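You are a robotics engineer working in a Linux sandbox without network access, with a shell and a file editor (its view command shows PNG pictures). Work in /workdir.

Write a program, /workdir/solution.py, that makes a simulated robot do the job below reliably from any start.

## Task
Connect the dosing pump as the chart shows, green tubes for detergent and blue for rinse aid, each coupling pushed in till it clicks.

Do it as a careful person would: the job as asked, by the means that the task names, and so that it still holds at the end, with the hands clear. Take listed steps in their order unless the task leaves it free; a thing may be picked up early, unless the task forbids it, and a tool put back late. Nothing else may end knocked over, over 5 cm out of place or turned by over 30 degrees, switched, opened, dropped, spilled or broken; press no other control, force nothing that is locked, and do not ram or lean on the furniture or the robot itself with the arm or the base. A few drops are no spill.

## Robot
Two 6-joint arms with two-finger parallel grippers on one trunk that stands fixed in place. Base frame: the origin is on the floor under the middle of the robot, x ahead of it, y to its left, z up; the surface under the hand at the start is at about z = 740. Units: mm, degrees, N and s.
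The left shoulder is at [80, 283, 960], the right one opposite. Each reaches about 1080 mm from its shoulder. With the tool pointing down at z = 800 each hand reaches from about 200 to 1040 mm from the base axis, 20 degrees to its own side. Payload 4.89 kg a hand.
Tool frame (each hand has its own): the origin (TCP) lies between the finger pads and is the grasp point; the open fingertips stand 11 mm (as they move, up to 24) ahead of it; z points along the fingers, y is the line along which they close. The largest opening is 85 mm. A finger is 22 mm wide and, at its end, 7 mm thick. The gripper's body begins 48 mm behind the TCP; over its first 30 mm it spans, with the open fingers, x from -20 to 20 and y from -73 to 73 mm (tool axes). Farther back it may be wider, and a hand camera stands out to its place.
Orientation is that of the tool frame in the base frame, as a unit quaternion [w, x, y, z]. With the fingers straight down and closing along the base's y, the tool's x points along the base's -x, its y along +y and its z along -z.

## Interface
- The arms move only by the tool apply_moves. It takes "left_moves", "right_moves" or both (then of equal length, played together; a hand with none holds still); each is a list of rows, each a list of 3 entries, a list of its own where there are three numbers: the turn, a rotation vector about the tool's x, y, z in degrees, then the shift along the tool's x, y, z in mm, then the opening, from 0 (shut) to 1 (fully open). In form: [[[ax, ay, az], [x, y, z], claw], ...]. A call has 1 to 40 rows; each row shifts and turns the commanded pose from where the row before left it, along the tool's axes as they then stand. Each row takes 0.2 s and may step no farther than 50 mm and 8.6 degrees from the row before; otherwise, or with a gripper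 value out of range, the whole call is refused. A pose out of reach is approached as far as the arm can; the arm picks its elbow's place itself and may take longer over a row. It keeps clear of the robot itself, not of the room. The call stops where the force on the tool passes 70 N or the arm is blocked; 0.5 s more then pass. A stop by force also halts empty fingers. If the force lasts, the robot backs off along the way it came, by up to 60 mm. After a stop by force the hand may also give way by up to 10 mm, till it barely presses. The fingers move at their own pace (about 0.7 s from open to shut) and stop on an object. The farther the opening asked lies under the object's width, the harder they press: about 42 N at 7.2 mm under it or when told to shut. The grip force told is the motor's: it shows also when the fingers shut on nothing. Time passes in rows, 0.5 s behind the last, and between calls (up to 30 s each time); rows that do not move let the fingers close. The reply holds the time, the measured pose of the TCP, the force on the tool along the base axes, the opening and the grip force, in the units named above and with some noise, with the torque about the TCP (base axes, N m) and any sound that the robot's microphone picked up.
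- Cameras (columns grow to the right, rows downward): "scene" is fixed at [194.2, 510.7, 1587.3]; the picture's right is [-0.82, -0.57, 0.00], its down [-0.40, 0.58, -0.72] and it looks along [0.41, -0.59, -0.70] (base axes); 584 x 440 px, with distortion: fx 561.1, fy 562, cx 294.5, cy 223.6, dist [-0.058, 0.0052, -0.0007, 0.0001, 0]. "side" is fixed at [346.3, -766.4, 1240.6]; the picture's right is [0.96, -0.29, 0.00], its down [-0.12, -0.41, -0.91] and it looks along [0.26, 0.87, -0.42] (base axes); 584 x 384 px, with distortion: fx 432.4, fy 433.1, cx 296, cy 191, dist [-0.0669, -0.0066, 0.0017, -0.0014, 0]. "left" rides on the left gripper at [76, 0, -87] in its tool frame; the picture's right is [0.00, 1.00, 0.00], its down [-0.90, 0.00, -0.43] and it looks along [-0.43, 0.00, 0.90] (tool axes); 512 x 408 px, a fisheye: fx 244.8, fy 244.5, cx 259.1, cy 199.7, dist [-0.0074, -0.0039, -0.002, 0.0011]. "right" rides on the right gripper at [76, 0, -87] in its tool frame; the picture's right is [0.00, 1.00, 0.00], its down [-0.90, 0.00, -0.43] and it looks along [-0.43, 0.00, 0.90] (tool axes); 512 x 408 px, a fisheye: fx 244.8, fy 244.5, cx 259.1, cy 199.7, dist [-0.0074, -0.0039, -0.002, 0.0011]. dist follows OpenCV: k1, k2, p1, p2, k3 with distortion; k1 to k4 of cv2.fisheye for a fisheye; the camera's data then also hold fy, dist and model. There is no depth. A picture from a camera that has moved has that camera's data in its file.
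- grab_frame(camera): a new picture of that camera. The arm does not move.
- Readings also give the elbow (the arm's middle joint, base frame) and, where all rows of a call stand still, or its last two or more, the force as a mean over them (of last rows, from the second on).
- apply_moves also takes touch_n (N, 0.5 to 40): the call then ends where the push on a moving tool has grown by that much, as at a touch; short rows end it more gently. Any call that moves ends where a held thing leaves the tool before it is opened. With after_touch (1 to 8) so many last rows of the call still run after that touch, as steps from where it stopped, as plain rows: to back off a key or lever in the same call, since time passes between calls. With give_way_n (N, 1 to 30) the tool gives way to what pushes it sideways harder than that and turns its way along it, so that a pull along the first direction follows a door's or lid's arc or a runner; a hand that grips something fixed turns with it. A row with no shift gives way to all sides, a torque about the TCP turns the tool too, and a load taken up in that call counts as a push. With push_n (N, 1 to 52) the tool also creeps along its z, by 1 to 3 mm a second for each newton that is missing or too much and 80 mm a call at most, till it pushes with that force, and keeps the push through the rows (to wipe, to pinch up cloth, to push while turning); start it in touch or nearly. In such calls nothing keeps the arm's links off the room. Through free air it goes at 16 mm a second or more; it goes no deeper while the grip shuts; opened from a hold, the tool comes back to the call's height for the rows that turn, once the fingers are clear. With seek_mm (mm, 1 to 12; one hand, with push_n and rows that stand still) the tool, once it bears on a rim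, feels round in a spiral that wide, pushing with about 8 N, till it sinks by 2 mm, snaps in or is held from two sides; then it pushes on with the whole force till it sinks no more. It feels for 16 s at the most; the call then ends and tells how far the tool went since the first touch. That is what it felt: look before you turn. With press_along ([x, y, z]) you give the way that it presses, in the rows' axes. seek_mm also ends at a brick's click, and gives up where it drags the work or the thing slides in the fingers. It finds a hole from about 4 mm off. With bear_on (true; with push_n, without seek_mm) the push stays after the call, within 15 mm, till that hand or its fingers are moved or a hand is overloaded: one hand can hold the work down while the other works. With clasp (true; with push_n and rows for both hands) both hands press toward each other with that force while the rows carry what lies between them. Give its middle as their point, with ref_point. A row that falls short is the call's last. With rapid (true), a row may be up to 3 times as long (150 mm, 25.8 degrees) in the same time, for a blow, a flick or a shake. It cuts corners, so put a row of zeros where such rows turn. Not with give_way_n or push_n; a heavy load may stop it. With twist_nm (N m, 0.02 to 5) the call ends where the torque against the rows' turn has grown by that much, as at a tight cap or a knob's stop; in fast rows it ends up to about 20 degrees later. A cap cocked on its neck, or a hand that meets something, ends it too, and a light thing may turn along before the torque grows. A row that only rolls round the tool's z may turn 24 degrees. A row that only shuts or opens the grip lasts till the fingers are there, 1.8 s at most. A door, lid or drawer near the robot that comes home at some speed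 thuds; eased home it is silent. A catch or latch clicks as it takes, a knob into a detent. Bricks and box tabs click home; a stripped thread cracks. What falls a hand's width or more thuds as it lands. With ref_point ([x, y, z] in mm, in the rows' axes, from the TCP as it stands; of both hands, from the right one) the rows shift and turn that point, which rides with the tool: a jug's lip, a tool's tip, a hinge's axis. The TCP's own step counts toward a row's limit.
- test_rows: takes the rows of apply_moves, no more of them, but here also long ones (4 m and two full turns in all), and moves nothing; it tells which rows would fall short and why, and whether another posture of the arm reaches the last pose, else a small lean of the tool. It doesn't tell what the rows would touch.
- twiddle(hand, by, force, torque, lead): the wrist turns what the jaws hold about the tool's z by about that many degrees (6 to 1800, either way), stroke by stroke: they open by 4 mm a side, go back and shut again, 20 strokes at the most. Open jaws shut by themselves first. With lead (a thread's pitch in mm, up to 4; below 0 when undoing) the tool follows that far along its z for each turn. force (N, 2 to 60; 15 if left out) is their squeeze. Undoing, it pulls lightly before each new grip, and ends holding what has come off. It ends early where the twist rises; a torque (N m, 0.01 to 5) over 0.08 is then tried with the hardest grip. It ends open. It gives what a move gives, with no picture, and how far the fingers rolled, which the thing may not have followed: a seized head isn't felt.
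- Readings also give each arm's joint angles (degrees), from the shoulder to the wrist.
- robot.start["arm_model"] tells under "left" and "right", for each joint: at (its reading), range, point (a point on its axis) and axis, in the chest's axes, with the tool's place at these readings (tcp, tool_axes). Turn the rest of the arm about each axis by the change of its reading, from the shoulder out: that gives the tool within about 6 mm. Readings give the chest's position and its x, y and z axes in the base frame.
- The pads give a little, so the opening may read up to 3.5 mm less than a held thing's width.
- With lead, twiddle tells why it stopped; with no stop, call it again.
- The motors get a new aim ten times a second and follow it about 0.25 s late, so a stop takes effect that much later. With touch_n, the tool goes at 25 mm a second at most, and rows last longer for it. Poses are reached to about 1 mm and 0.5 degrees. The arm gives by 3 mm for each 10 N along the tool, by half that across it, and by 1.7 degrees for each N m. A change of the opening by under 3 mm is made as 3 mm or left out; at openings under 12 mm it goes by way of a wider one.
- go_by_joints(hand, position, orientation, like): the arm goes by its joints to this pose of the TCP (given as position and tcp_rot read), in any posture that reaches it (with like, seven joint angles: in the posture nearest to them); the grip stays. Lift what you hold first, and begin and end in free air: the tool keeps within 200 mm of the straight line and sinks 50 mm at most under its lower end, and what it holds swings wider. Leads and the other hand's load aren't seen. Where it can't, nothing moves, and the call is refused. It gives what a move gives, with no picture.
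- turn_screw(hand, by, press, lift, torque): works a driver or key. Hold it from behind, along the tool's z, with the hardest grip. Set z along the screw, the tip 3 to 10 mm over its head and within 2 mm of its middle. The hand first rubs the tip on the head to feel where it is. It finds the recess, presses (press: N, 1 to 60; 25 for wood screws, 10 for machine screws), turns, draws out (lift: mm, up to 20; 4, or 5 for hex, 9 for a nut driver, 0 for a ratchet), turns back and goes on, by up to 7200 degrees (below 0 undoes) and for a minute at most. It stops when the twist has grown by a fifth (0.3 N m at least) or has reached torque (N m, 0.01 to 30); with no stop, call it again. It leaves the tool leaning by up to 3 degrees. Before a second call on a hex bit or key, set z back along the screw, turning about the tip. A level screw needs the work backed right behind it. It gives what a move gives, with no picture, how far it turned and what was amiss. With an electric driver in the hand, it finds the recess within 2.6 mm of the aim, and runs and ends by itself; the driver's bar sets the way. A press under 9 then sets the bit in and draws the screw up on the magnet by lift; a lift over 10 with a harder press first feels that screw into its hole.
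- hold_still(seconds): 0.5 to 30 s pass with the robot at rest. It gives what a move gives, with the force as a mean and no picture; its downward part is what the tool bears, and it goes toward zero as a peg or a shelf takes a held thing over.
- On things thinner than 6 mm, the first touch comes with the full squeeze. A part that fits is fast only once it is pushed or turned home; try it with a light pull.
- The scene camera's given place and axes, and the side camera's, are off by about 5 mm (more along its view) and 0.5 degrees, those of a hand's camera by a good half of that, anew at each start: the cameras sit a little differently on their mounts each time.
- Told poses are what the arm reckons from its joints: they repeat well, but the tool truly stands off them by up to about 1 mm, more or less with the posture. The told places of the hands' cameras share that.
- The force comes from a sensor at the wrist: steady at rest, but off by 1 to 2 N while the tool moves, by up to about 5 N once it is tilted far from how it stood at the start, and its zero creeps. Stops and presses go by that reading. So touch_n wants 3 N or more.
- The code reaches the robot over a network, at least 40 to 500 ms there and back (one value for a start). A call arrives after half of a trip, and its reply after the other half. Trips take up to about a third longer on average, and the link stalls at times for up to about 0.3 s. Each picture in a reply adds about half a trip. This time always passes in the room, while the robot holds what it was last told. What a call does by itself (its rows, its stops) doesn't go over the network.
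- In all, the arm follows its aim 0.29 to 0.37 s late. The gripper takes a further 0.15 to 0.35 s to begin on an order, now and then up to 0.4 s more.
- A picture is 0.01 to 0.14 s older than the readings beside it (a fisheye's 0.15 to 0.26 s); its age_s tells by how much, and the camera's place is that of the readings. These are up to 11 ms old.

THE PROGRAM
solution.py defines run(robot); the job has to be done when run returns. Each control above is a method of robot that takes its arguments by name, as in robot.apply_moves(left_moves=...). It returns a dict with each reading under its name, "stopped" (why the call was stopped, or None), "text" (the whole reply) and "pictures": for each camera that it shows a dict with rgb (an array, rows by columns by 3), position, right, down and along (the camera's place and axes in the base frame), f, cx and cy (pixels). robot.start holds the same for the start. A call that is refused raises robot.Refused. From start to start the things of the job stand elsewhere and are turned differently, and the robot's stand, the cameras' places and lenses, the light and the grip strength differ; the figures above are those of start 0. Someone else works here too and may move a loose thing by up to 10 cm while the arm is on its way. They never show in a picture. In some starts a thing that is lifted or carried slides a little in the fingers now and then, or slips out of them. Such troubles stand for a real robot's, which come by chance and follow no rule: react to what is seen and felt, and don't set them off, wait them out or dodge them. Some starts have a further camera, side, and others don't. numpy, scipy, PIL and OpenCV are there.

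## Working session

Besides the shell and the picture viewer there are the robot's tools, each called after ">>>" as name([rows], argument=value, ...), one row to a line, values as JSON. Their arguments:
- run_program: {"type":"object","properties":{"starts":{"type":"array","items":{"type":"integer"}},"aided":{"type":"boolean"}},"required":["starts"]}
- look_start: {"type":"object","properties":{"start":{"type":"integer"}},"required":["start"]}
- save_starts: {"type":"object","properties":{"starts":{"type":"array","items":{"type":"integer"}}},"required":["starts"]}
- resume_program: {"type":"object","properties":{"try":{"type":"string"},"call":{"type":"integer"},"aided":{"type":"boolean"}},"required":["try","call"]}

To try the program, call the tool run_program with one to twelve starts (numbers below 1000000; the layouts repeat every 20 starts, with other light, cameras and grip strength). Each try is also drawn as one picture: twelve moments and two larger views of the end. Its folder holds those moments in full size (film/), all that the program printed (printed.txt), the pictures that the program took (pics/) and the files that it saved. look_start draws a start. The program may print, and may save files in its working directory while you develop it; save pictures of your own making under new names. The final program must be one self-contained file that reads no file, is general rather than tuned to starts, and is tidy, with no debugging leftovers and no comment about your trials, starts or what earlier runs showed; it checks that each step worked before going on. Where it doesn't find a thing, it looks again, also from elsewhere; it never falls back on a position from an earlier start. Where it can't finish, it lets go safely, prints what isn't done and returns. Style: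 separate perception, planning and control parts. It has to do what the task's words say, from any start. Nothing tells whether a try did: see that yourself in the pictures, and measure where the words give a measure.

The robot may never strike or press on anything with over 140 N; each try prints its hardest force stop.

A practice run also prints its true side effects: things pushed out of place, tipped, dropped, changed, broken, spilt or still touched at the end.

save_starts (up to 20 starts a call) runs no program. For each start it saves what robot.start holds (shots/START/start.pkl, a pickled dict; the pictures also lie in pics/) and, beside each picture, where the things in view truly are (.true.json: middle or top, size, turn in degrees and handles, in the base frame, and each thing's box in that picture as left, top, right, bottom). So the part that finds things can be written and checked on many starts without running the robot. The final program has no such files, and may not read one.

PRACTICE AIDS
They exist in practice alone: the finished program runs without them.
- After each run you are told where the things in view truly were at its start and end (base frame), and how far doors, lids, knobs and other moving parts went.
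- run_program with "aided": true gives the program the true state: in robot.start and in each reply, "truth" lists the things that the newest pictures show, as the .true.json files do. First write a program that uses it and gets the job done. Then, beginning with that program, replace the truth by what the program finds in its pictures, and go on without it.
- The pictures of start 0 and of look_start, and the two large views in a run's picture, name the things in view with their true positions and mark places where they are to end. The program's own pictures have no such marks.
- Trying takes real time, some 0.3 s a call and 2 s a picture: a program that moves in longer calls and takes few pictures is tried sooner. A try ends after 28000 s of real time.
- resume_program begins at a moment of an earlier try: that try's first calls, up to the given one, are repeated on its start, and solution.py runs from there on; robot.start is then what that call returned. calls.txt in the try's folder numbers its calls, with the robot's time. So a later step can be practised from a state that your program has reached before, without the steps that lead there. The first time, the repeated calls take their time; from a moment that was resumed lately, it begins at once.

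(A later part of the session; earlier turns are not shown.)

>>> run_program(starts=[203,205,206,208,209,212,213,218,219,207,215,200])

```text
start 203: the program ran to its end; ended at 876 s after 377 calls; force stops 0; side effects: none; picture: runs/022_start203/film.png
truly, at the start (base frame, mm): green dosing tube middle [511.0, 71.0, 744.0]; green coupling middle [449.0, -38.0, 748.0], turned -174.0 degrees; green coupling middle [496.0, -61.0, 748.0], turned -49.0 degrees; green dosing tube middle [598.0, 121.0, 744.0]; green coupling middle [529.0, 11.0, 748.0], turned 169.0 degrees; green coupling middle [577.0, -7.0, 748.0], turned -139.0 degrees; blue dosing tube middle [482.0, -419.0, 744.0]; blue coupling middle [474.0, -289.0, 748.0], turned -169.0 degrees; blue coupling middle [526.0, -297.0, 748.0], turned -155.0 degrees; blue dosing tube middle [634.0, -227.0, 744.0]; blue coupling middle [554.0, -132.0, 748.0], turned -107.0 degrees; blue coupling middle [595.0, -101.0, 748.0], turned -98.0 degrees; detergent box middle [691.0, 285.0, 825.0], turned -82.0 degrees; rinse aid box middle [730.0, -412.0, 825.0], turned -97.0 degrees
truly, at the end (base frame, mm): green dosing tube middle [560.0, 36.0, 762.0]; green coupling middle [680.0, -38.0, 780.0], turned 32.0 degrees; green coupling middle [680.0, 130.0, 780.0], turned 8.0 degrees; green dosing tube middle [550.0, 133.0, 762.0]; green coupling middle [680.0, 14.0, 780.0], turned 80.0 degrees; green coupling middle [635.0, 277.0, 780.0], turned 74.0 degrees; blue dosing tube middle [556.0, -211.0, 761.0]; blue coupling middle [680.0, -154.0, 780.0], turned -173.0 degrees; blue coupling middle [680.0, -270.0, 780.0], turned 150.0 degrees; blue dosing tube middle [575.0, -245.0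, 761.0]; blue coupling middle [680.0, -102.0, 780.0], turned -142.0 degrees; blue coupling middle [667.0, -404.0, 780.0], turned 161.0 degrees; detergent box middle [699.0, 285.0, 825.0], turned -84.0 degrees; rinse aid box middle [731.0, -412.0, 825.0], turned -97.0 degrees; steel baffle middle [665.0, -634.0, 749.0], turned -90.0 degrees; steel baffle middle [665.0, -696.0, 749.0], turned -90.0 degrees
blue: a coupling clicked into box
blue: a coupling clicked into IN
blue: a coupling clicked into OUT
blue: a coupling clicked into injector
green: a coupling clicked into box
green: a coupling clicked into IN
green: a coupling clicked into injector
green: a coupling clicked into OUT
green: the coupling in box was pressed home again
All four tubes are connected.

start 205: the program ran to its end; ended at 907 s after 371 calls; force stops 0; side effects: none; picture: runs/022_start205/film.png
truly, at the start (base frame, mm): green dosing tube middle [600.0, 303.0, 744.0]; green coupling middle [555.0, 181.0, 748.0], turned -176.0 degrees; green coupling middle [606.0, 173.0, 748.0], turned -138.0 degrees; green dosing tube middle [717.0, 255.0, 744.0]; green coupling middle [661.0, 146.0, 748.0], turned 174.0 degrees; green coupling middle [707.0, 122.0, 748.0], turned -93.0 degrees; blue dosing tube middle [519.0, -105.0, 744.0]; blue coupling middle [571.0, 14.0, 748.0], turned 141.0 degrees; blue coupling middle [614.0, -16.0, 748.0], turned 151.0 degrees; blue dosing tube middle [628.0, -267.0, 744.0]; blue coupling middle [646.0, -139.0, 748.0], turned 180.0 degrees; blue coupling middle [695.0, -156.0, 748.0], turned -166.0 degrees; detergent box middle [811.0, 367.0, 825.0], turned -90.0 degrees; rinse aid box middle [813.0, -328.0, 825.0], turned -104.0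 degrees
truly, at the end (base frame, mm): green dosing tube middle [654.0, 230.0, 761.0]; green coupling middle [779.0, 115.0, 780.0], turned 42.0 degrees; green coupling middle [749.0, 366.0, 780.0], turned -72.0 degrees; green dosing tube middle [660.0, 133.0, 763.0]; green coupling middle [780.0, 62.0, 780.0], turned -15.0 degrees; green coupling middle [780.0, 230.0, 780.0], turned -180.0 degrees; blue dosing tube middle [656.0, -112.0, 761.0]; blue coupling middle [780.0, -54.0, 780.0], turned -166.0 degrees; blue coupling middle [780.0, -170.0, 779.0], turned -179.0 degrees; blue dosing tube middle [668.0, -147.0, 761.0]; blue coupling middle [780.0, -2.0, 780.0], turned -172.0 degrees; blue coupling middle [750.0, -312.0, 780.0], turned 162.0 degrees; rinse aid box middle [813.0, -328.0, 825.0], turned -104.0 degrees; detergent box middle [814.0, 366.0, 825.0], turned -91.0 degrees; steel baffle middle [765.0, -534.0, 749.0], turned -90.0 degrees; steel baffle middle [765.0, -596.0, 749.0], turned -90.0 degrees
blue: a coupling clicked into box
blue: a coupling clicked into IN
blue: a coupling clicked into injector
blue: a coupling clicked into OUT
green: a coupling clicked into box
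green: a coupling clicked into IN
green: the left arm was stopped: stopped in row 5 (left hand): the force on the tool changed by as much as was asked; the commanded pose now lies on the row's line, as far along as the tool got
green: a coupling clicked into OUT
green: a coupling clicked into injector
All four tubes are connected.

start 206: the program ran to its end; ended at 814 s after 345 calls; force stops 0; side effects: none; picture: runs/022_start206/film.png
truly, at the start (base frame, mm): green dosing tube middle [636.0, 102.0, 744.0]; green coupling middle [619.0, 4.0, 748.0], turned 153.0 degrees; green coupling middle [662.0, -24.0, 748.0], turned -59.0 degrees; green dosing tube middle [627.0, 261.0, 744.0]; green coupling middle [655.0, 135.0, 748.0], turned -155.0 degrees; green coupling middle [703.0, 156.0, 748.0], turned -91.0 degrees; blue dosing tube middle [498.0, -303.0, 744.0]; blue coupling middle [475.0, -176.0, 748.0], turned -162.0 degrees; blue coupling middle [527.0, -177.0, 748.0], turned -148.0 degrees; blue dosing tube middle [584.0, -225.0, 744.0]; blue coupling middle [521.0, -111.0, 748.0], turned -143.0 degrees; blue coupling middle [571.0, -96.0, 748.0], turned -129.0 degrees; rinse aid box middle [757.0, -415.0, 825.0], turned -104.0 degrees; detergent box middle [791.0, 271.0, 825.0], turned -88.0 degrees
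truly, at the end (base frame, mm): green dosing tube middle [624.0, 128.0, 763.0]; green coupling middle [730.0, 15.0, 780.0], turned -91.0 degrees; green coupling middle [728.0, 269.0, 780.0], turned -109.0 degrees; green dosing tube middle [609.0, 44.0, 760.0]; green coupling middle [730.0, -38.0, 780.0], turned -41.0 degrees; green coupling middle [730.0, 130.0, 780.0], turned 51.0 degrees; blue dosing tube middle [606.0, -213.0, 761.0]; blue coupling middle [730.0, -154.0, 780.0], turned -140.0 degrees; blue coupling middle [730.0, -270.0, 780.0], turned 174.0 degrees; blue dosing tube middle [614.0, -240.0, 761.0]; blue coupling middle [730.0, -102.0, 780.0], turned 171.0 degrees; blue coupling middle [697.0, -400.0, 780.0], turned 125.0 degrees; rinse aid box middle [760.0, -416.0, 825.0], turned -104.0 degrees; detergent box middle [792.0, 271.0, 825.0], turned -89.0 degrees; steel baffle middle [715.0, -634.0, 749.0], turned -90.0 degrees; steel baffle middle [715.0, -696.0, 749.0], turned -90.0 degrees
blue: a coupling clicked into box
blue: a coupling clicked into IN
blue: a coupling clicked into injector
blue: a coupling clicked into OUT
green: a coupling clicked into IN
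green: a coupling clicked into box
green: a coupling clicked into OUT
green: a coupling clicked into injector
All four tubes are connected.

start 208: the program ran to its end; ended at 1199 s after 478 calls; force stops 0; side effects: none; picture: runs/022_start208/film.png
truly, at the start (base frame, mm): green dosing tube middle [340.0, 406.0, 744.0]; green coupling middle [351.0, 276.0, 748.0], turned -150.0 degrees; green coupling middle [401.0, 291.0, 748.0], turned 6.0 degrees; green dosing tube middle [434.0, 249.0, 744.0]; green coupling middle [441.0, 116.0, 748.0], turned -129.0 degrees; green coupling middle [486.0, 142.0, 748.0], turned -32.0 degrees; blue dosing tube middle [416.0, -106.0, 744.0]; blue coupling middle [404.0, 23.0, 748.0], turned -167.0 degrees; blue coupling middle [456.0, 17.0, 748.0], turned -153.0 degrees; blue dosing tube middle [518.0, -178.0, 744.0]; blue coupling middle [501.0, -50.0, 748.0], turned -164.0 degrees; blue coupling middle [553.0, -53.0, 748.0], turned -150.0 degrees; rinse aid box middle [607.0, -254.0, 825.0], turned -104.0 degrees; detergent box middle [624.0, 410.0, 825.0], turned -90.0 degrees; tube chart middle [846.0, 32.0, 873.0], turned -96.0 degrees
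truly, at the end (base frame, mm): green dosing tube middle [460.0, 201.0, 762.0]; green coupling middle [580.0, 112.0, 780.0], turned 129.0 degrees; green coupling middle [580.0, 280.0, 780.0], turned -87.0 degrees; green dosing tube middle [462.0, 293.0, 761.0]; green coupling middle [580.0, 164.0, 780.0], turned 4.0 degrees; green coupling middle [562.0, 410.0, 780.0], turned 42.0 degrees; blue dosing tube middle [463.0, -86.0, 761.0]; blue coupling middle [580.0, 48.0, 780.0], turned -139.0 degrees; blue coupling middle [550.0, -241.0, 780.0], turned -152.0 degrees; blue dosing tube middle [456.0, -61.0, 761.0]; blue coupling middle [580.0, -4.0, 779.0], turned -177.0 degrees; blue coupling middle [580.0, -120.0, 780.0], turned -151.0 degrees; rinse aid box middle [613.0, -255.0, 825.0], turned -102.0 degrees; detergent box middle [627.0, 410.0, 825.0], turned -91.0 degrees; steel baffle middle [565.0, -484.0, 749.0], turned -90.0 degrees; steel baffle middle [565.0, -546.0, 749.0], turned -90.0 degrees
blue: a coupling clicked into box
blue: a coupling clicked into IN
blue: a coupling clicked into OUT
blue: a coupling clicked into injector
green: a coupling clicked into box
green: a coupling clicked into IN
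green: the left arm was stopped: stopped in row 7 (left hand): the force on the tool changed by as much as was asked; the commanded pose now lies on the row's line, as far along as the tool got
green: a coupling clicked into OUT
green: a coupling clicked into injector
All four tubes are connected.

start 209: the program ran to its end; ended at 1150 s after 469 calls; force stops 0; side effects: none; picture: runs/022_start209/film.png
truly, at the start (base frame, mm): green dosing tube middle [326.0, 54.0, 744.0]; green coupling middle [334.0, -76.0, 748.0], turned -162.0 degrees; green coupling middle [384.0, -63.0, 748.0], turned -42.0 degrees; green dosing tube middle [503.0, 248.0, 744.0]; green coupling middle [454.0, 128.0, 748.0], turned -177.0 degrees; green coupling middle [505.0, 118.0, 748.0], turned -139.0 degrees; blue dosing tube middle [430.0, -324.0, 744.0]; blue coupling middle [344.0, -227.0, 748.0], turned -130.0 degrees; blue coupling middle [389.0, -201.0, 748.0], turned -110.0 degrees; blue dosing tube middle [545.0, -345.0, 753.0]; blue coupling middle [485.0, -244.0, 748.0], turned 19.0 degrees; blue coupling middle [528.0, -214.0, 749.0], turned -56.0 degrees; rinse aid box middle [639.0, -389.0, 825.0], turned -94.0 degrees; detergent box middle [630.0, 239.0, 825.0], turned -96.0 degrees; steel baffle middle [565.0, -634.0, 749.0], turned -90.0 degrees; tube chart middle [824.0, -71.0, 873.0], turned -89.0 degrees
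truly, at the end (base frame, mm): green dosing tube middle [460.0, 130.0, 762.0]; green coupling middle [580.0, 14.0, 780.0], turned 42.0 degrees; green coupling middle [566.0, 246.0, 780.0], turned 103.0 degrees; green dosing tube middle [459.0, 45.0, 762.0]; green coupling middle [580.0, -38.0, 780.0], turned -28.0 degrees; green coupling middle [580.0, 130.0, 780.0], turned -33.0 degrees; blue dosing tube middle [475.0, -240.0, 761.0]; blue coupling middle [580.0, -102.0, 780.0], turned 116.0 degrees; blue coupling middle [578.0, -382.0, 780.0], turned 65.0 degrees; blue dosing tube middle [459.0, -190.0, 770.0]; blue coupling middle [580.0, -154.0, 780.0], turned -91.0 degrees; blue coupling middle [580.0, -270.0, 780.0], turned -106.0 degrees; detergent box middle [631.0, 239.0, 825.0], turned -96.0 degrees; rinse aid box middle [643.0, -387.0, 825.0], turned -94.0 degrees; steel baffle middle [565.0, -634.0, 749.0], turned -90.0 degrees; steel baffle middle [565.0, -696.0, 749.0], turned -90.0 degrees
blue: a coupling clicked into box
blue: a coupling clicked into IN
blue: the right arm was stopped: stopped in row 5 (right hand): the force on the tool changed by as much as was asked; the commanded pose now lies on the row's line, as far along as the tool got
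blue: a coupling clicked into OUT
blue: a coupling clicked into injector
blue: the coupling in box was pressed home again
blue: the coupling in IN was pressed home again
blue: the coupling in OUT was pressed home again
green: a coupling clicked into box
green: a coupling clicked into IN
green: a coupling clicked into OUT
green: a coupling clicked into injector
All four tubes are connected.

start 212: the program ran to its end; ended at 1113 s after 467 calls; force stops 0; side effects: none; picture: runs/022_start212/film.png
truly, at the start (base frame, mm): green dosing tube middle [374.0, 324.0, 744.0]; green coupling middle [398.0, 197.0, 748.0], turned 46.0 degrees; green coupling middle [446.0, 216.0, 748.0], turned 5.0 degrees; green dosing tube middle [574.0, 256.0, 744.0]; green coupling middle [522.0, 137.0, 748.0], turned -179.0 degrees; green coupling middle [573.0, 126.0, 748.0], turned -141.0 degrees; blue dosing tube middle [448.0, -343.0, 745.0]; blue coupling middle [435.0, -215.0, 748.0], turned 83.0 degrees; blue coupling middle [486.0, -219.0, 748.0], turned -29.0 degrees; blue dosing tube middle [443.0, -204.0, 744.0]; blue coupling middle [465.0, -77.0, 748.0], turned 180.0 degrees; blue coupling middle [513.0, -96.0, 748.0], turned 175.0 degrees; detergent box middle [681.0, 369.0, 825.0], turned -77.0 degrees; rinse aid box middle [646.0, -281.0, 825.0], turned -95.0 degrees; tube chart middle [875.0, 125.0, 873.0], turned -88.0 degrees
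truly, at the end (base frame, mm): green dosing tube middle [512.0, 224.0, 762.0]; green coupling middle [629.0, 115.0, 780.0], turned 82.0 degrees; green coupling middle [621.0, 354.0, 780.0], turned 94.0 degrees; green dosing tube middle [509.0, 145.0, 763.0]; green coupling middle [630.0, 62.0, 780.0], turned -33.0 degrees; green coupling middle [630.0, 230.0, 780.0], turned -136.0 degrees; blue dosing tube middle [506.0, -112.0, 762.0]; blue coupling middle [630.0, -54.0, 779.0], turned 154.0 degrees; blue coupling middle [630.0, -170.0, 780.0], turned 158.0 degrees; blue dosing tube middle [506.0, -130.0, 761.0]; blue coupling middle [630.0, -2.0, 780.0], turned 95.0 degrees; blue coupling middle [590.0, -277.0, 780.0], turned -129.0 degrees; rinse aid box middle [655.0, -284.0, 825.0], turned -95.0 degrees; detergent box middle [684.0, 369.0, 825.0], turned -77.0 degrees; steel baffle middle [615.0, -534.0, 749.0], turned -90.0 degrees; steel baffle middle [615.0, -596.0, 749.0], turned -90.0 degrees
blue: a coupling clicked into box
blue: a coupling clicked into IN
blue: a coupling clicked into injector
blue: a coupling clicked into OUT
green: a coupling clicked into box
green: something lies under the fingers
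green: something lies under the fingers
green: something lies under the fingers
green: a coupling clicked into IN
green: the left arm was stopped: stopped in row 3 (left hand): the force on the tool changed by as much as was asked; the commanded pose now lies on the row's line, as far along as the tool got
green: a coupling clicked into OUT
green: a coupling clicked into injector
All four tubes are connected.

start 213: the program ran to its end; ended at 869 s after 360 calls; force stops 0; side effects: none; picture: runs/022_start213/film.png
truly, at the start (base frame, mm): green dosing tube middle [632.0, 108.0, 744.0]; green coupling middle [640.0, -5.0, 748.0], turned -174.0 degrees; green coupling middle [692.0, -11.0, 748.0], turned -39.0 degrees; green dosing tube middle [690.0, 271.0, 744.0]; green coupling middle [650.0, 158.0, 748.0], turned 173.0 degrees; green coupling middle [697.0, 138.0, 748.0], turned -59.0 degrees; blue dosing tube middle [564.0, -339.0, 744.0]; blue coupling middle [515.0, -220.0, 748.0], turned -148.0 degrees; blue coupling middle [557.0, -212.0, 748.0], turned 106.0 degrees; blue dosing tube middle [595.0, -243.0, 745.0]; blue coupling middle [572.0, -117.0, 748.0], turned -176.0 degrees; blue coupling middle [609.0, -116.0, 748.0], turned -79.0 degrees; detergent box middle [773.0, 301.0, 825.0], turned -93.0 degrees; rinse aid box middle [752.0, -340.0, 825.0], turned -103.0 degrees
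truly, at the end (base frame, mm): green dosing tube middle [612.0, 168.0, 762.0]; green coupling middle [730.0, 64.0, 780.0], turned 48.0 degrees; green coupling middle [710.0, 304.0, 780.0], turned -38.0 degrees; green dosing tube middle [611.0, 83.0, 761.0]; green coupling middle [730.0, 12.0, 780.0], turned -27.0 degrees; green coupling middle [730.0, 180.0, 779.0], turned -3.0 degrees; blue dosing tube middle [606.0, -161.0, 762.0]; blue coupling middle [730.0, -104.0, 780.0], turned 163.0 degrees; blue coupling middle [730.0, -220.0, 780.0], turned -123.0 degrees; blue dosing tube middle [605.0, -176.0, 761.0]; blue coupling middle [730.0, -52.0, 780.0], turned 110.0 degrees; blue coupling middle [690.0, -326.0, 780.0], turned 165.0 degrees; rinse aid box middle [753.0, -340.0, 825.0], turned -102.0 degrees; detergent box middle [774.0, 301.0, 825.0], turned -93.0 degrees; steel baffle middle [715.0, -584.0, 749.0], turned -90.0 degrees
blue: a coupling clicked into box
blue: a coupling clicked into IN
blue: a coupling clicked into OUT
blue: a coupling clicked into injector
green: a coupling clicked into IN
green: a coupling clicked into box
green: a coupling clicked into OUT
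green: a coupling clicked into injector
All four tubes are connected.

start 218: the program ran to its end; ended at 1028 s after 411 calls; force stops 0; side effects: none; picture: runs/022_start218/film.png
truly, at the start (base frame, mm): green dosing tube middle [445.0, 101.0, 744.0]; green coupling middle [463.0, -28.0, 748.0], turned -147.0 degrees; green coupling middle [512.0, -10.0, 748.0], turned -109.0 degrees; green dosing tube middle [493.0, 224.0, 744.0]; green coupling middle [501.0, 95.0, 748.0], turned -152.0 degrees; green coupling middle [551.0, 108.0, 748.0], turned -114.0 degrees; blue dosing tube middle [405.0, -358.0, 746.0]; blue coupling middle [422.0, -229.0, 748.0], turned 55.0 degrees; blue coupling middle [472.0, -247.0, 748.0], turned -27.0 degrees; blue dosing tube middle [404.0, -266.0, 744.0]; blue coupling middle [439.0, -141.0, 748.0], turned 175.0 degrees; blue coupling middle [486.0, -165.0, 748.0], turned -165.0 degrees; rinse aid box middle [646.0, -416.0, 825.0], turned -94.0 degrees; detergent box middle [661.0, 256.0, 825.0], turned -61.0 degrees; steel baffle middle [615.0, -634.0, 749.0], turned -90.0 degrees; steel baffle middle [615.0, -696.0, 749.0], turned -90.0 degrees
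truly, at the end (base frame, mm): green dosing tube middle [508.0, 48.0, 764.0]; green coupling middle [630.0, -38.0, 780.0], turned -46.0 degrees; green coupling middle [630.0, 130.0, 780.0], turned -55.0 degrees; green dosing tube middle [505.0, 100.0, 762.0]; green coupling middle [630.0, 14.0, 780.0], turned -62.0 degrees; green coupling middle [609.0, 228.0, 780.0], turned -124.0 degrees; blue dosing tube middle [506.0, -212.0, 761.0]; blue coupling middle [630.0, -154.0, 780.0], turned -131.0 degrees; blue coupling middle [630.0, -270.0, 780.0], turned 164.0 degrees; blue dosing tube middle [512.0, -249.0, 761.0]; blue coupling middle [630.0, -102.0, 780.0], turned 116.0 degrees; blue coupling middle [584.0, -412.0, 780.0], turned -86.0 degrees; rinse aid box middle [649.0, -416.0, 825.0], turned -93.0 degrees; detergent box middle [666.0, 258.0, 825.0], turned -62.0 degrees; steel baffle middle [615.0, -634.0, 749.0], turned -90.0 degrees; steel baffle middle [615.0, -696.0, 749.0], turned -90.0 degrees
blue: a coupling clicked into IN
blue: a coupling clicked into box
blue: a coupling clicked into injector
blue: a coupling clicked into OUT
green: a coupling clicked into box
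green: a coupling clicked into IN
green: a coupling clicked into OUT
green: a coupling clicked into injector
green: the coupling in IN was pressed home again
green: the coupling in box was pressed home again
All four tubes are connected.

start 219: the program ran to its end; ended at 1665 s after 567 calls; force stops 0; side effects: none; picture: runs/022_start219/film.png
truly, at the start (base frame, mm): green dosing tube middle [650.0, 54.0, 744.0]; green coupling middle [696.0, -67.0, 748.0], turned -135.0 degrees; green coupling middle [740.0, -40.0, 748.0], turned -97.0 degrees; green dosing tube middle [737.0, 222.0, 744.0]; green coupling middle [695.0, 99.0, 748.0], turned -174.0 degrees; green coupling middle [747.0, 93.0, 748.0], turned -136.0 degrees; blue dosing tube middle [540.0, -240.0, 744.0]; blue coupling middle [574.0, -115.0, 748.0], turned 165.0 degrees; blue coupling middle [620.0, -139.0, 748.0], turned -172.0 degrees; blue dosing tube middle [723.0, -352.0, 744.0]; blue coupling middle [686.0, -251.0, 748.0], turned 15.0 degrees; blue coupling middle [728.0, -220.0, 748.0], turned -124.0 degrees; rinse aid box middle [798.0, -408.0, 825.0], turned -97.0 degrees; detergent box middle [836.0, 288.0, 825.0], turned -84.0 degrees
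truly, at the end (base frame, mm): green dosing tube middle [669.0, 144.0, 761.0]; green coupling middle [780.0, 15.0, 780.0], turned 18.0 degrees; green coupling middle [774.0, 281.0, 780.0], turned -12.0 degrees; green dosing tube middle [659.0, 45.0, 762.0]; green coupling middle [780.0, -38.0, 780.0], turned -33.0 degrees; green coupling middle [780.0, 130.0, 780.0], turned 118.0 degrees; blue dosing tube middle [655.0, -231.0, 767.0]; blue coupling middle [779.0, -102.0, 780.0], turned 127.0 degrees; blue coupling middle [739.0, -385.0, 780.0], turned 61.0 degrees; blue dosing tube middle [683.0, -226.0, 764.0]; blue coupling middle [780.0, -270.0, 780.0], turned 90.0 degrees; blue coupling middle [780.0, -154.0, 780.0], turned 86.0 degrees; rinse aid box middle [802.0, -399.0, 825.0], turned -102.0 degrees; detergent box middle [839.0, 288.0, 825.0], turned -85.0 degrees; steel baffle middle [765.0, -634.0, 749.0], turned -90.0 degrees; steel baffle middle [765.0, -696.0, 749.0], turned -90.0 degrees
blue: a coupling clicked into box
blue: a coupling clicked into IN
blue: the right arm was stopped: stopped in row 5 (right hand): the force on the tool changed by as much as was asked; the commanded pose now lies on the row's line, as far along as the tool got
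blue: the right arm was stopped: stopped in row 5 (right hand): the force on the tool changed by as much as was asked; the commanded pose now lies on the row's line, as far along as the tool got
blue: the right arm was stopped: stopped in row 10 (right hand): the force on the tool changed by as much as was asked; the commanded pose now lies on the row's line, as far along as the tool got
blue: the right arm was stopped: stopped in row 2 (right hand): the force on the tool changed by as much as was asked; the commanded pose now lies on the row's line, as far along as the tool got
blue: the right arm was stopped: stopped in row 2 (right hand): the force on the tool changed by as much as was asked; the commanded pose now lies on the row's line, as far along as the tool got
blue: something lies under the fingers
blue: a coupling clicked into injector
blue: a coupling clicked into OUT
blue: the coupling in box was pressed home again
green: a coupling clicked into box
green: a coupling clicked into IN
green: a coupling clicked into OUT
green: a coupling clicked into injector
All four tubes are connected.

start 207: the program ran to its end; ended at 961 s after 380 calls; force stops 0; side effects: none; picture: runs/022_start207/film.png
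truly, at the start (base frame, mm): green dosing tube middle [536.0, 180.0, 751.0]; green coupling middle [447.0, 85.0, 748.0], turned 178.0 degrees; green coupling middle [493.0, 61.0, 748.0], turned -28.0 degrees; green dosing tube middle [512.0, 286.0, 744.0]; green coupling middle [535.0, 159.0, 748.0], turned -122.0 degrees; green coupling middle [584.0, 178.0, 748.0], turned 19.0 degrees; blue dosing tube middle [459.0, -151.0, 744.0]; blue coupling middle [486.0, -25.0, 748.0], turned 176.0 degrees; blue coupling middle [534.0, -46.0, 748.0], turned -170.0 degrees; blue dosing tube middle [545.0, -268.0, 744.0]; blue coupling middle [563.0, -139.0, 748.0], turned 180.0 degrees; blue coupling middle [612.0, -157.0, 748.0], turned -166.0 degrees; rinse aid box middle [704.0, -306.0, 825.0], turned -86.0 degrees; detergent box middle [702.0, 333.0, 825.0], turned -84.0 degrees
truly, at the end (base frame, mm): green dosing tube middle [545.0, 215.0, 763.0]; green coupling middle [680.0, 114.0, 780.0], turned 5.0 degrees; green coupling middle [644.0, 329.0, 780.0], turned 11.0 degrees; green dosing tube middle [559.0, 145.0, 762.0]; green coupling middle [680.0, 62.0, 780.0], turned 81.0 degrees; green coupling middle [680.0, 230.0, 780.0], turned 5.0 degrees; blue dosing tube middle [566.0, -152.0, 761.0]; blue coupling middle [680.0, -3.0, 780.0], turned -169.0 degrees; blue coupling middle [640.0, -310.0, 780.0], turned 154.0 degrees; blue dosing tube middle [556.0, -112.0, 761.0]; blue coupling middle [680.0, -54.0, 780.0], turned 122.0 degrees; blue coupling middle [680.0, -170.0, 780.0], turned -165.0 degrees; rinse aid box middle [705.0, -306.0, 825.0], turned -86.0 degrees; detergent box middle [708.0, 335.0, 825.0], turned -85.0 degrees; steel baffle middle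 [665.0, -534.0, 749.0], turned -90.0 degrees; steel baffle middle [665.0, -596.0, 749.0], turned -90.0 degrees
blue: a coupling clicked into box
blue: a coupling clicked into IN
blue: a coupling clicked into OUT
blue: a coupling clicked into injector
green: a coupling clicked into box
green: a coupling clicked into IN
green: a coupling clicked into injector
green: a coupling clicked into OUT
All four tubes are connected.

start 215: the program ran to its end; ended at 951 s after 404 calls; force stops 0; side effects: none; picture: runs/022_start215/film.png
truly, at the start (base frame, mm): green dosing tube middle [594.0, 316.0, 744.0]; green coupling middle [607.0, 190.0, 748.0], turned -127.0 degrees; green coupling middle [646.0, 196.0, 748.0], turned -119.0 degrees; green dosing tube middle [591.0, 221.0, 746.0]; green coupling middle [560.0, 94.0, 748.0], turned -178.0 degrees; green coupling middle [630.0, 94.0, 748.0], turned -173.0 degrees; blue dosing tube middle [624.0, -172.0, 745.0]; blue coupling middle [600.0, -69.0, 748.0], turned 103.0 degrees; blue coupling middle [644.0, -41.0, 748.0], turned -168.0 degrees; blue dosing tube middle [663.0, -263.0, 744.0]; blue coupling middle [619.0, -150.0, 748.0], turned -55.0 degrees; blue coupling middle [667.0, -130.0, 748.0], turned -29.0 degrees; detergent box middle [734.0, 284.0, 825.0], turned -89.0 degrees; rinse aid box middle [748.0, -356.0, 825.0], turned -100.0 degrees; steel baffle middle [715.0, -584.0, 749.0], turned -90.0 degrees
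truly, at the end (base frame, mm): green dosing tube middle [609.0, 95.0, 762.0]; green coupling middle [730.0, 12.0, 780.0], turned 1.0 degrees; green coupling middle [730.0, 180.0, 780.0], turned 83.0 degrees; green dosing tube middle [595.0, 166.0, 761.0]; green coupling middle [730.0, 65.0, 780.0], turned 43.0 degrees; green coupling middle [684.0, 294.0, 780.0], turned 47.0 degrees; blue dosing tube middle [620.0, -171.0, 760.0]; blue coupling middle [730.0, -52.0, 780.0], turned 114.0 degrees; blue coupling middle [687.0, -345.0, 780.0], turned 115.0 degrees; blue dosing tube middle [609.0, -143.0, 761.0]; blue coupling middle [730.0, -104.0, 780.0], turned -147.0 degrees; blue coupling middle [730.0, -220.0, 780.0], turned -152.0 degrees; rinse aid box middle [751.0, -355.0, 825.0], turned -99.0 degrees; detergent box middle [749.0, 298.0, 825.0], turned -87.0 degrees; steel baffle middle [715.0, -584.0, 749.0], turned -90.0 degrees; steel baffle middle [715.0, -646.0, 749.0], turned -90.0 degrees
blue: a coupling clicked into box
blue: a coupling clicked into IN
blue: a coupling clicked into OUT
blue: a coupling clicked into injector
green: a coupling clicked into box
green: a coupling clicked into IN
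green: a coupling clicked into OUT
green: the left arm was stopped: stopped in row 1 (left hand): the force on the tool changed by as much as was asked; the commanded pose now lies on the row's line, as far along as the tool got
green: a coupling clicked into injector
All four tubes are connected.

start 200: the program ran to its end; ended at 936 s after 401 calls; force stops 0; side effects: none; picture: runs/022_start200/film.png
truly, at the start (base frame, mm): green dosing tube middle [613.0, 172.0, 744.0]; green coupling middle [559.0, 54.0, 748.0], turned -179.0 degrees; green coupling middle [609.0, 42.0, 748.0], turned -130.0 degrees; green dosing tube middle [638.0, 283.0, 745.0]; green coupling middle [602.0, 172.0, 748.0], turned -3.0 degrees; green coupling middle [648.0, 150.0, 748.0], turned -44.0 degrees; blue dosing tube middle [545.0, -279.0, 744.0]; blue coupling middle [464.0, -178.0, 748.0], turned -134.0 degrees; blue coupling middle [510.0, -154.0, 748.0], turned -119.0 degrees; blue dosing tube middle [591.0, -160.0, 744.0]; blue coupling middle [513.0, -56.0, 748.0], turned -136.0 degrees; blue coupling middle [561.0, -34.0, 748.0], turned -121.0 degrees; detergent box middle [707.0, 389.0, 825.0], turned -74.0 degrees; rinse aid box middle [711.0, -305.0, 825.0], turned -86.0 degrees
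truly, at the end (base frame, mm): green dosing tube middle [554.0, 227.0, 762.0]; green coupling middle [679.0, 114.0, 780.0], turned 83.0 degrees; green coupling middle [646.0, 371.0, 780.0], turned 36.0 degrees; green dosing tube middle [562.0, 126.0, 764.0]; green coupling middle [680.0, 62.0, 780.0], turned 1.0 degrees; green coupling middle [680.0, 230.0, 780.0], turned 82.0 degrees; blue dosing tube middle [556.0, -111.0, 762.0]; blue coupling middle [680.0, -54.0, 780.0], turned -109.0 degrees; blue coupling middle [680.0, -170.0, 780.0], turned -141.0 degrees; blue dosing tube middle [568.0, -153.0, 761.0]; blue coupling middle [680.0, -3.0, 780.0], turned 82.0 degrees; blue coupling middle [646.0, -308.0, 780.0], turned -92.0 degrees; detergent box middle [708.0, 389.0, 825.0], turned -74.0 degrees; rinse aid box middle [711.0, -305.0, 825.0], turned -86.0 degrees; steel baffle middle [665.0, -534.0, 749.0], turned -90.0 degrees; steel baffle middle [665.0, -596.0, 749.0], turned -90.0 degrees
blue: a coupling clicked into box
blue: a coupling clicked into IN
blue: a coupling clicked into OUT
blue: a coupling clicked into injector
green: a coupling clicked into box
green: a coupling clicked into IN
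green: the left arm was stopped: stopped in row 5 (left hand): the force on the tool changed by as much as was asked; the commanded pose now lies on the row's line, as far along as the tool got
green: a coupling clicked into OUT
green: a coupling clicked into injector
All four tubes are connected.
```

```bash
cd /workdir && ls runs | tail -20 && cat src/p*.py | diff - solution.py && echo same && wc solution.py && ls runs/022_start219
```

```text
021_start53
021_start58
021_start59
021_start60
021_start63
021_start65
021_start66
021_start69
022_start200
022_start203
022_start205
022_start206
022_start207
022_start208
022_start209
022_start212
022_start213
022_start215
022_start218
022_start219
same
 1731  8939 79567 solution.py
calls.txt
film
film.png
pics
printed.txt
solution.py
```

View /workdir/runs/022_start219/film.png

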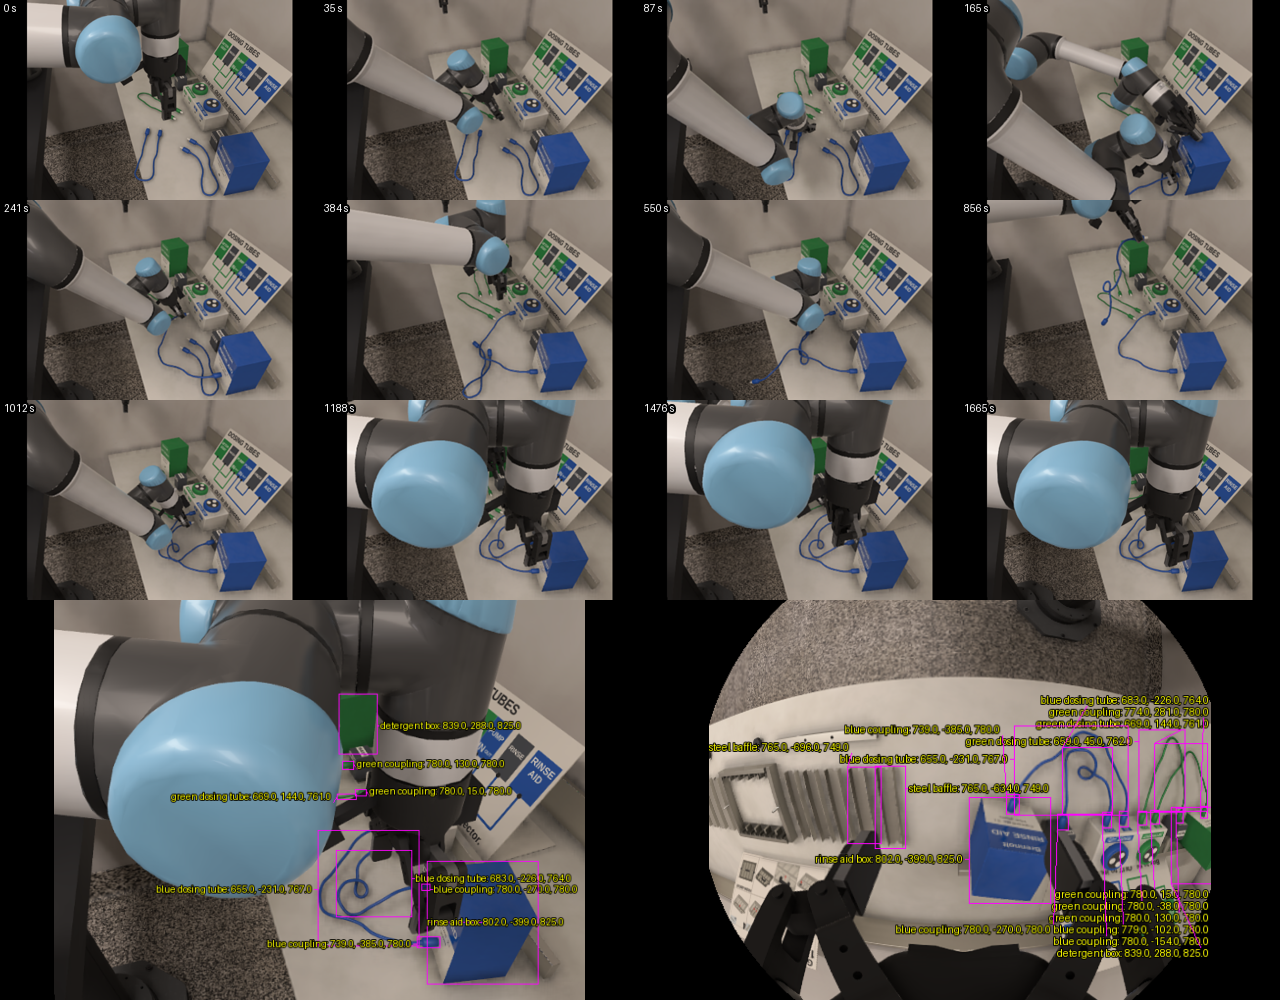

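```bash
cd /workdir && cat runs/022_start219/printed.txt | head -80; echo ------; cat runs/022_start215/printed.txt | head -60
```

```text
blue: a coupling clicked into box
blue: a coupling clicked into IN
blue: the right arm was stopped: stopped in row 5 (right hand): the force on the tool changed by as much as was asked; the commanded pose now lies on the row's line, as far along as the tool got
blue: the right arm was stopped: stopped in row 5 (right hand): the force on the tool changed by as much as was asked; the commanded pose now lies on the row's line, as far along as the tool got
blue: the right arm was stopped: stopped in row 10 (right hand): the force on the tool changed by as much as was asked; the commanded pose now lies on the row's line, as far along as the tool got
blue: the right arm was stopped: stopped in row 2 (right hand): the force on the tool changed by as much as was asked; the commanded pose now lies on the row's line, as far along as the tool got
blue: the right arm was stopped: stopped in row 2 (right hand): the force on the tool changed by as much as was asked; the commanded pose now lies on the row's line, as far along as the tool got
blue: something lies under the fingers
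blue: a coupling clicked into injector
blue: a coupling clicked into OUT
blue: the coupling in box was pressed home again
green: a coupling clicked into box
green: a coupling clicked into IN
green: a coupling clicked into OUT
green: a coupling clicked into injector
All four tubes are connected.
------
blue: a coupling clicked into box
blue: a coupling clicked into IN
blue: a coupling clicked into OUT
blue: a coupling clicked into injector
green: a coupling clicked into box
green: a coupling clicked into IN
green: a coupling clicked into OUT
green: the left arm was stopped: stopped in row 1 (left hand): the force on the tool changed by as much as was asked; the commanded pose now lies on the row's line, as far along as the tool got
green: a coupling clicked into injector
All four tubes are connected.
```

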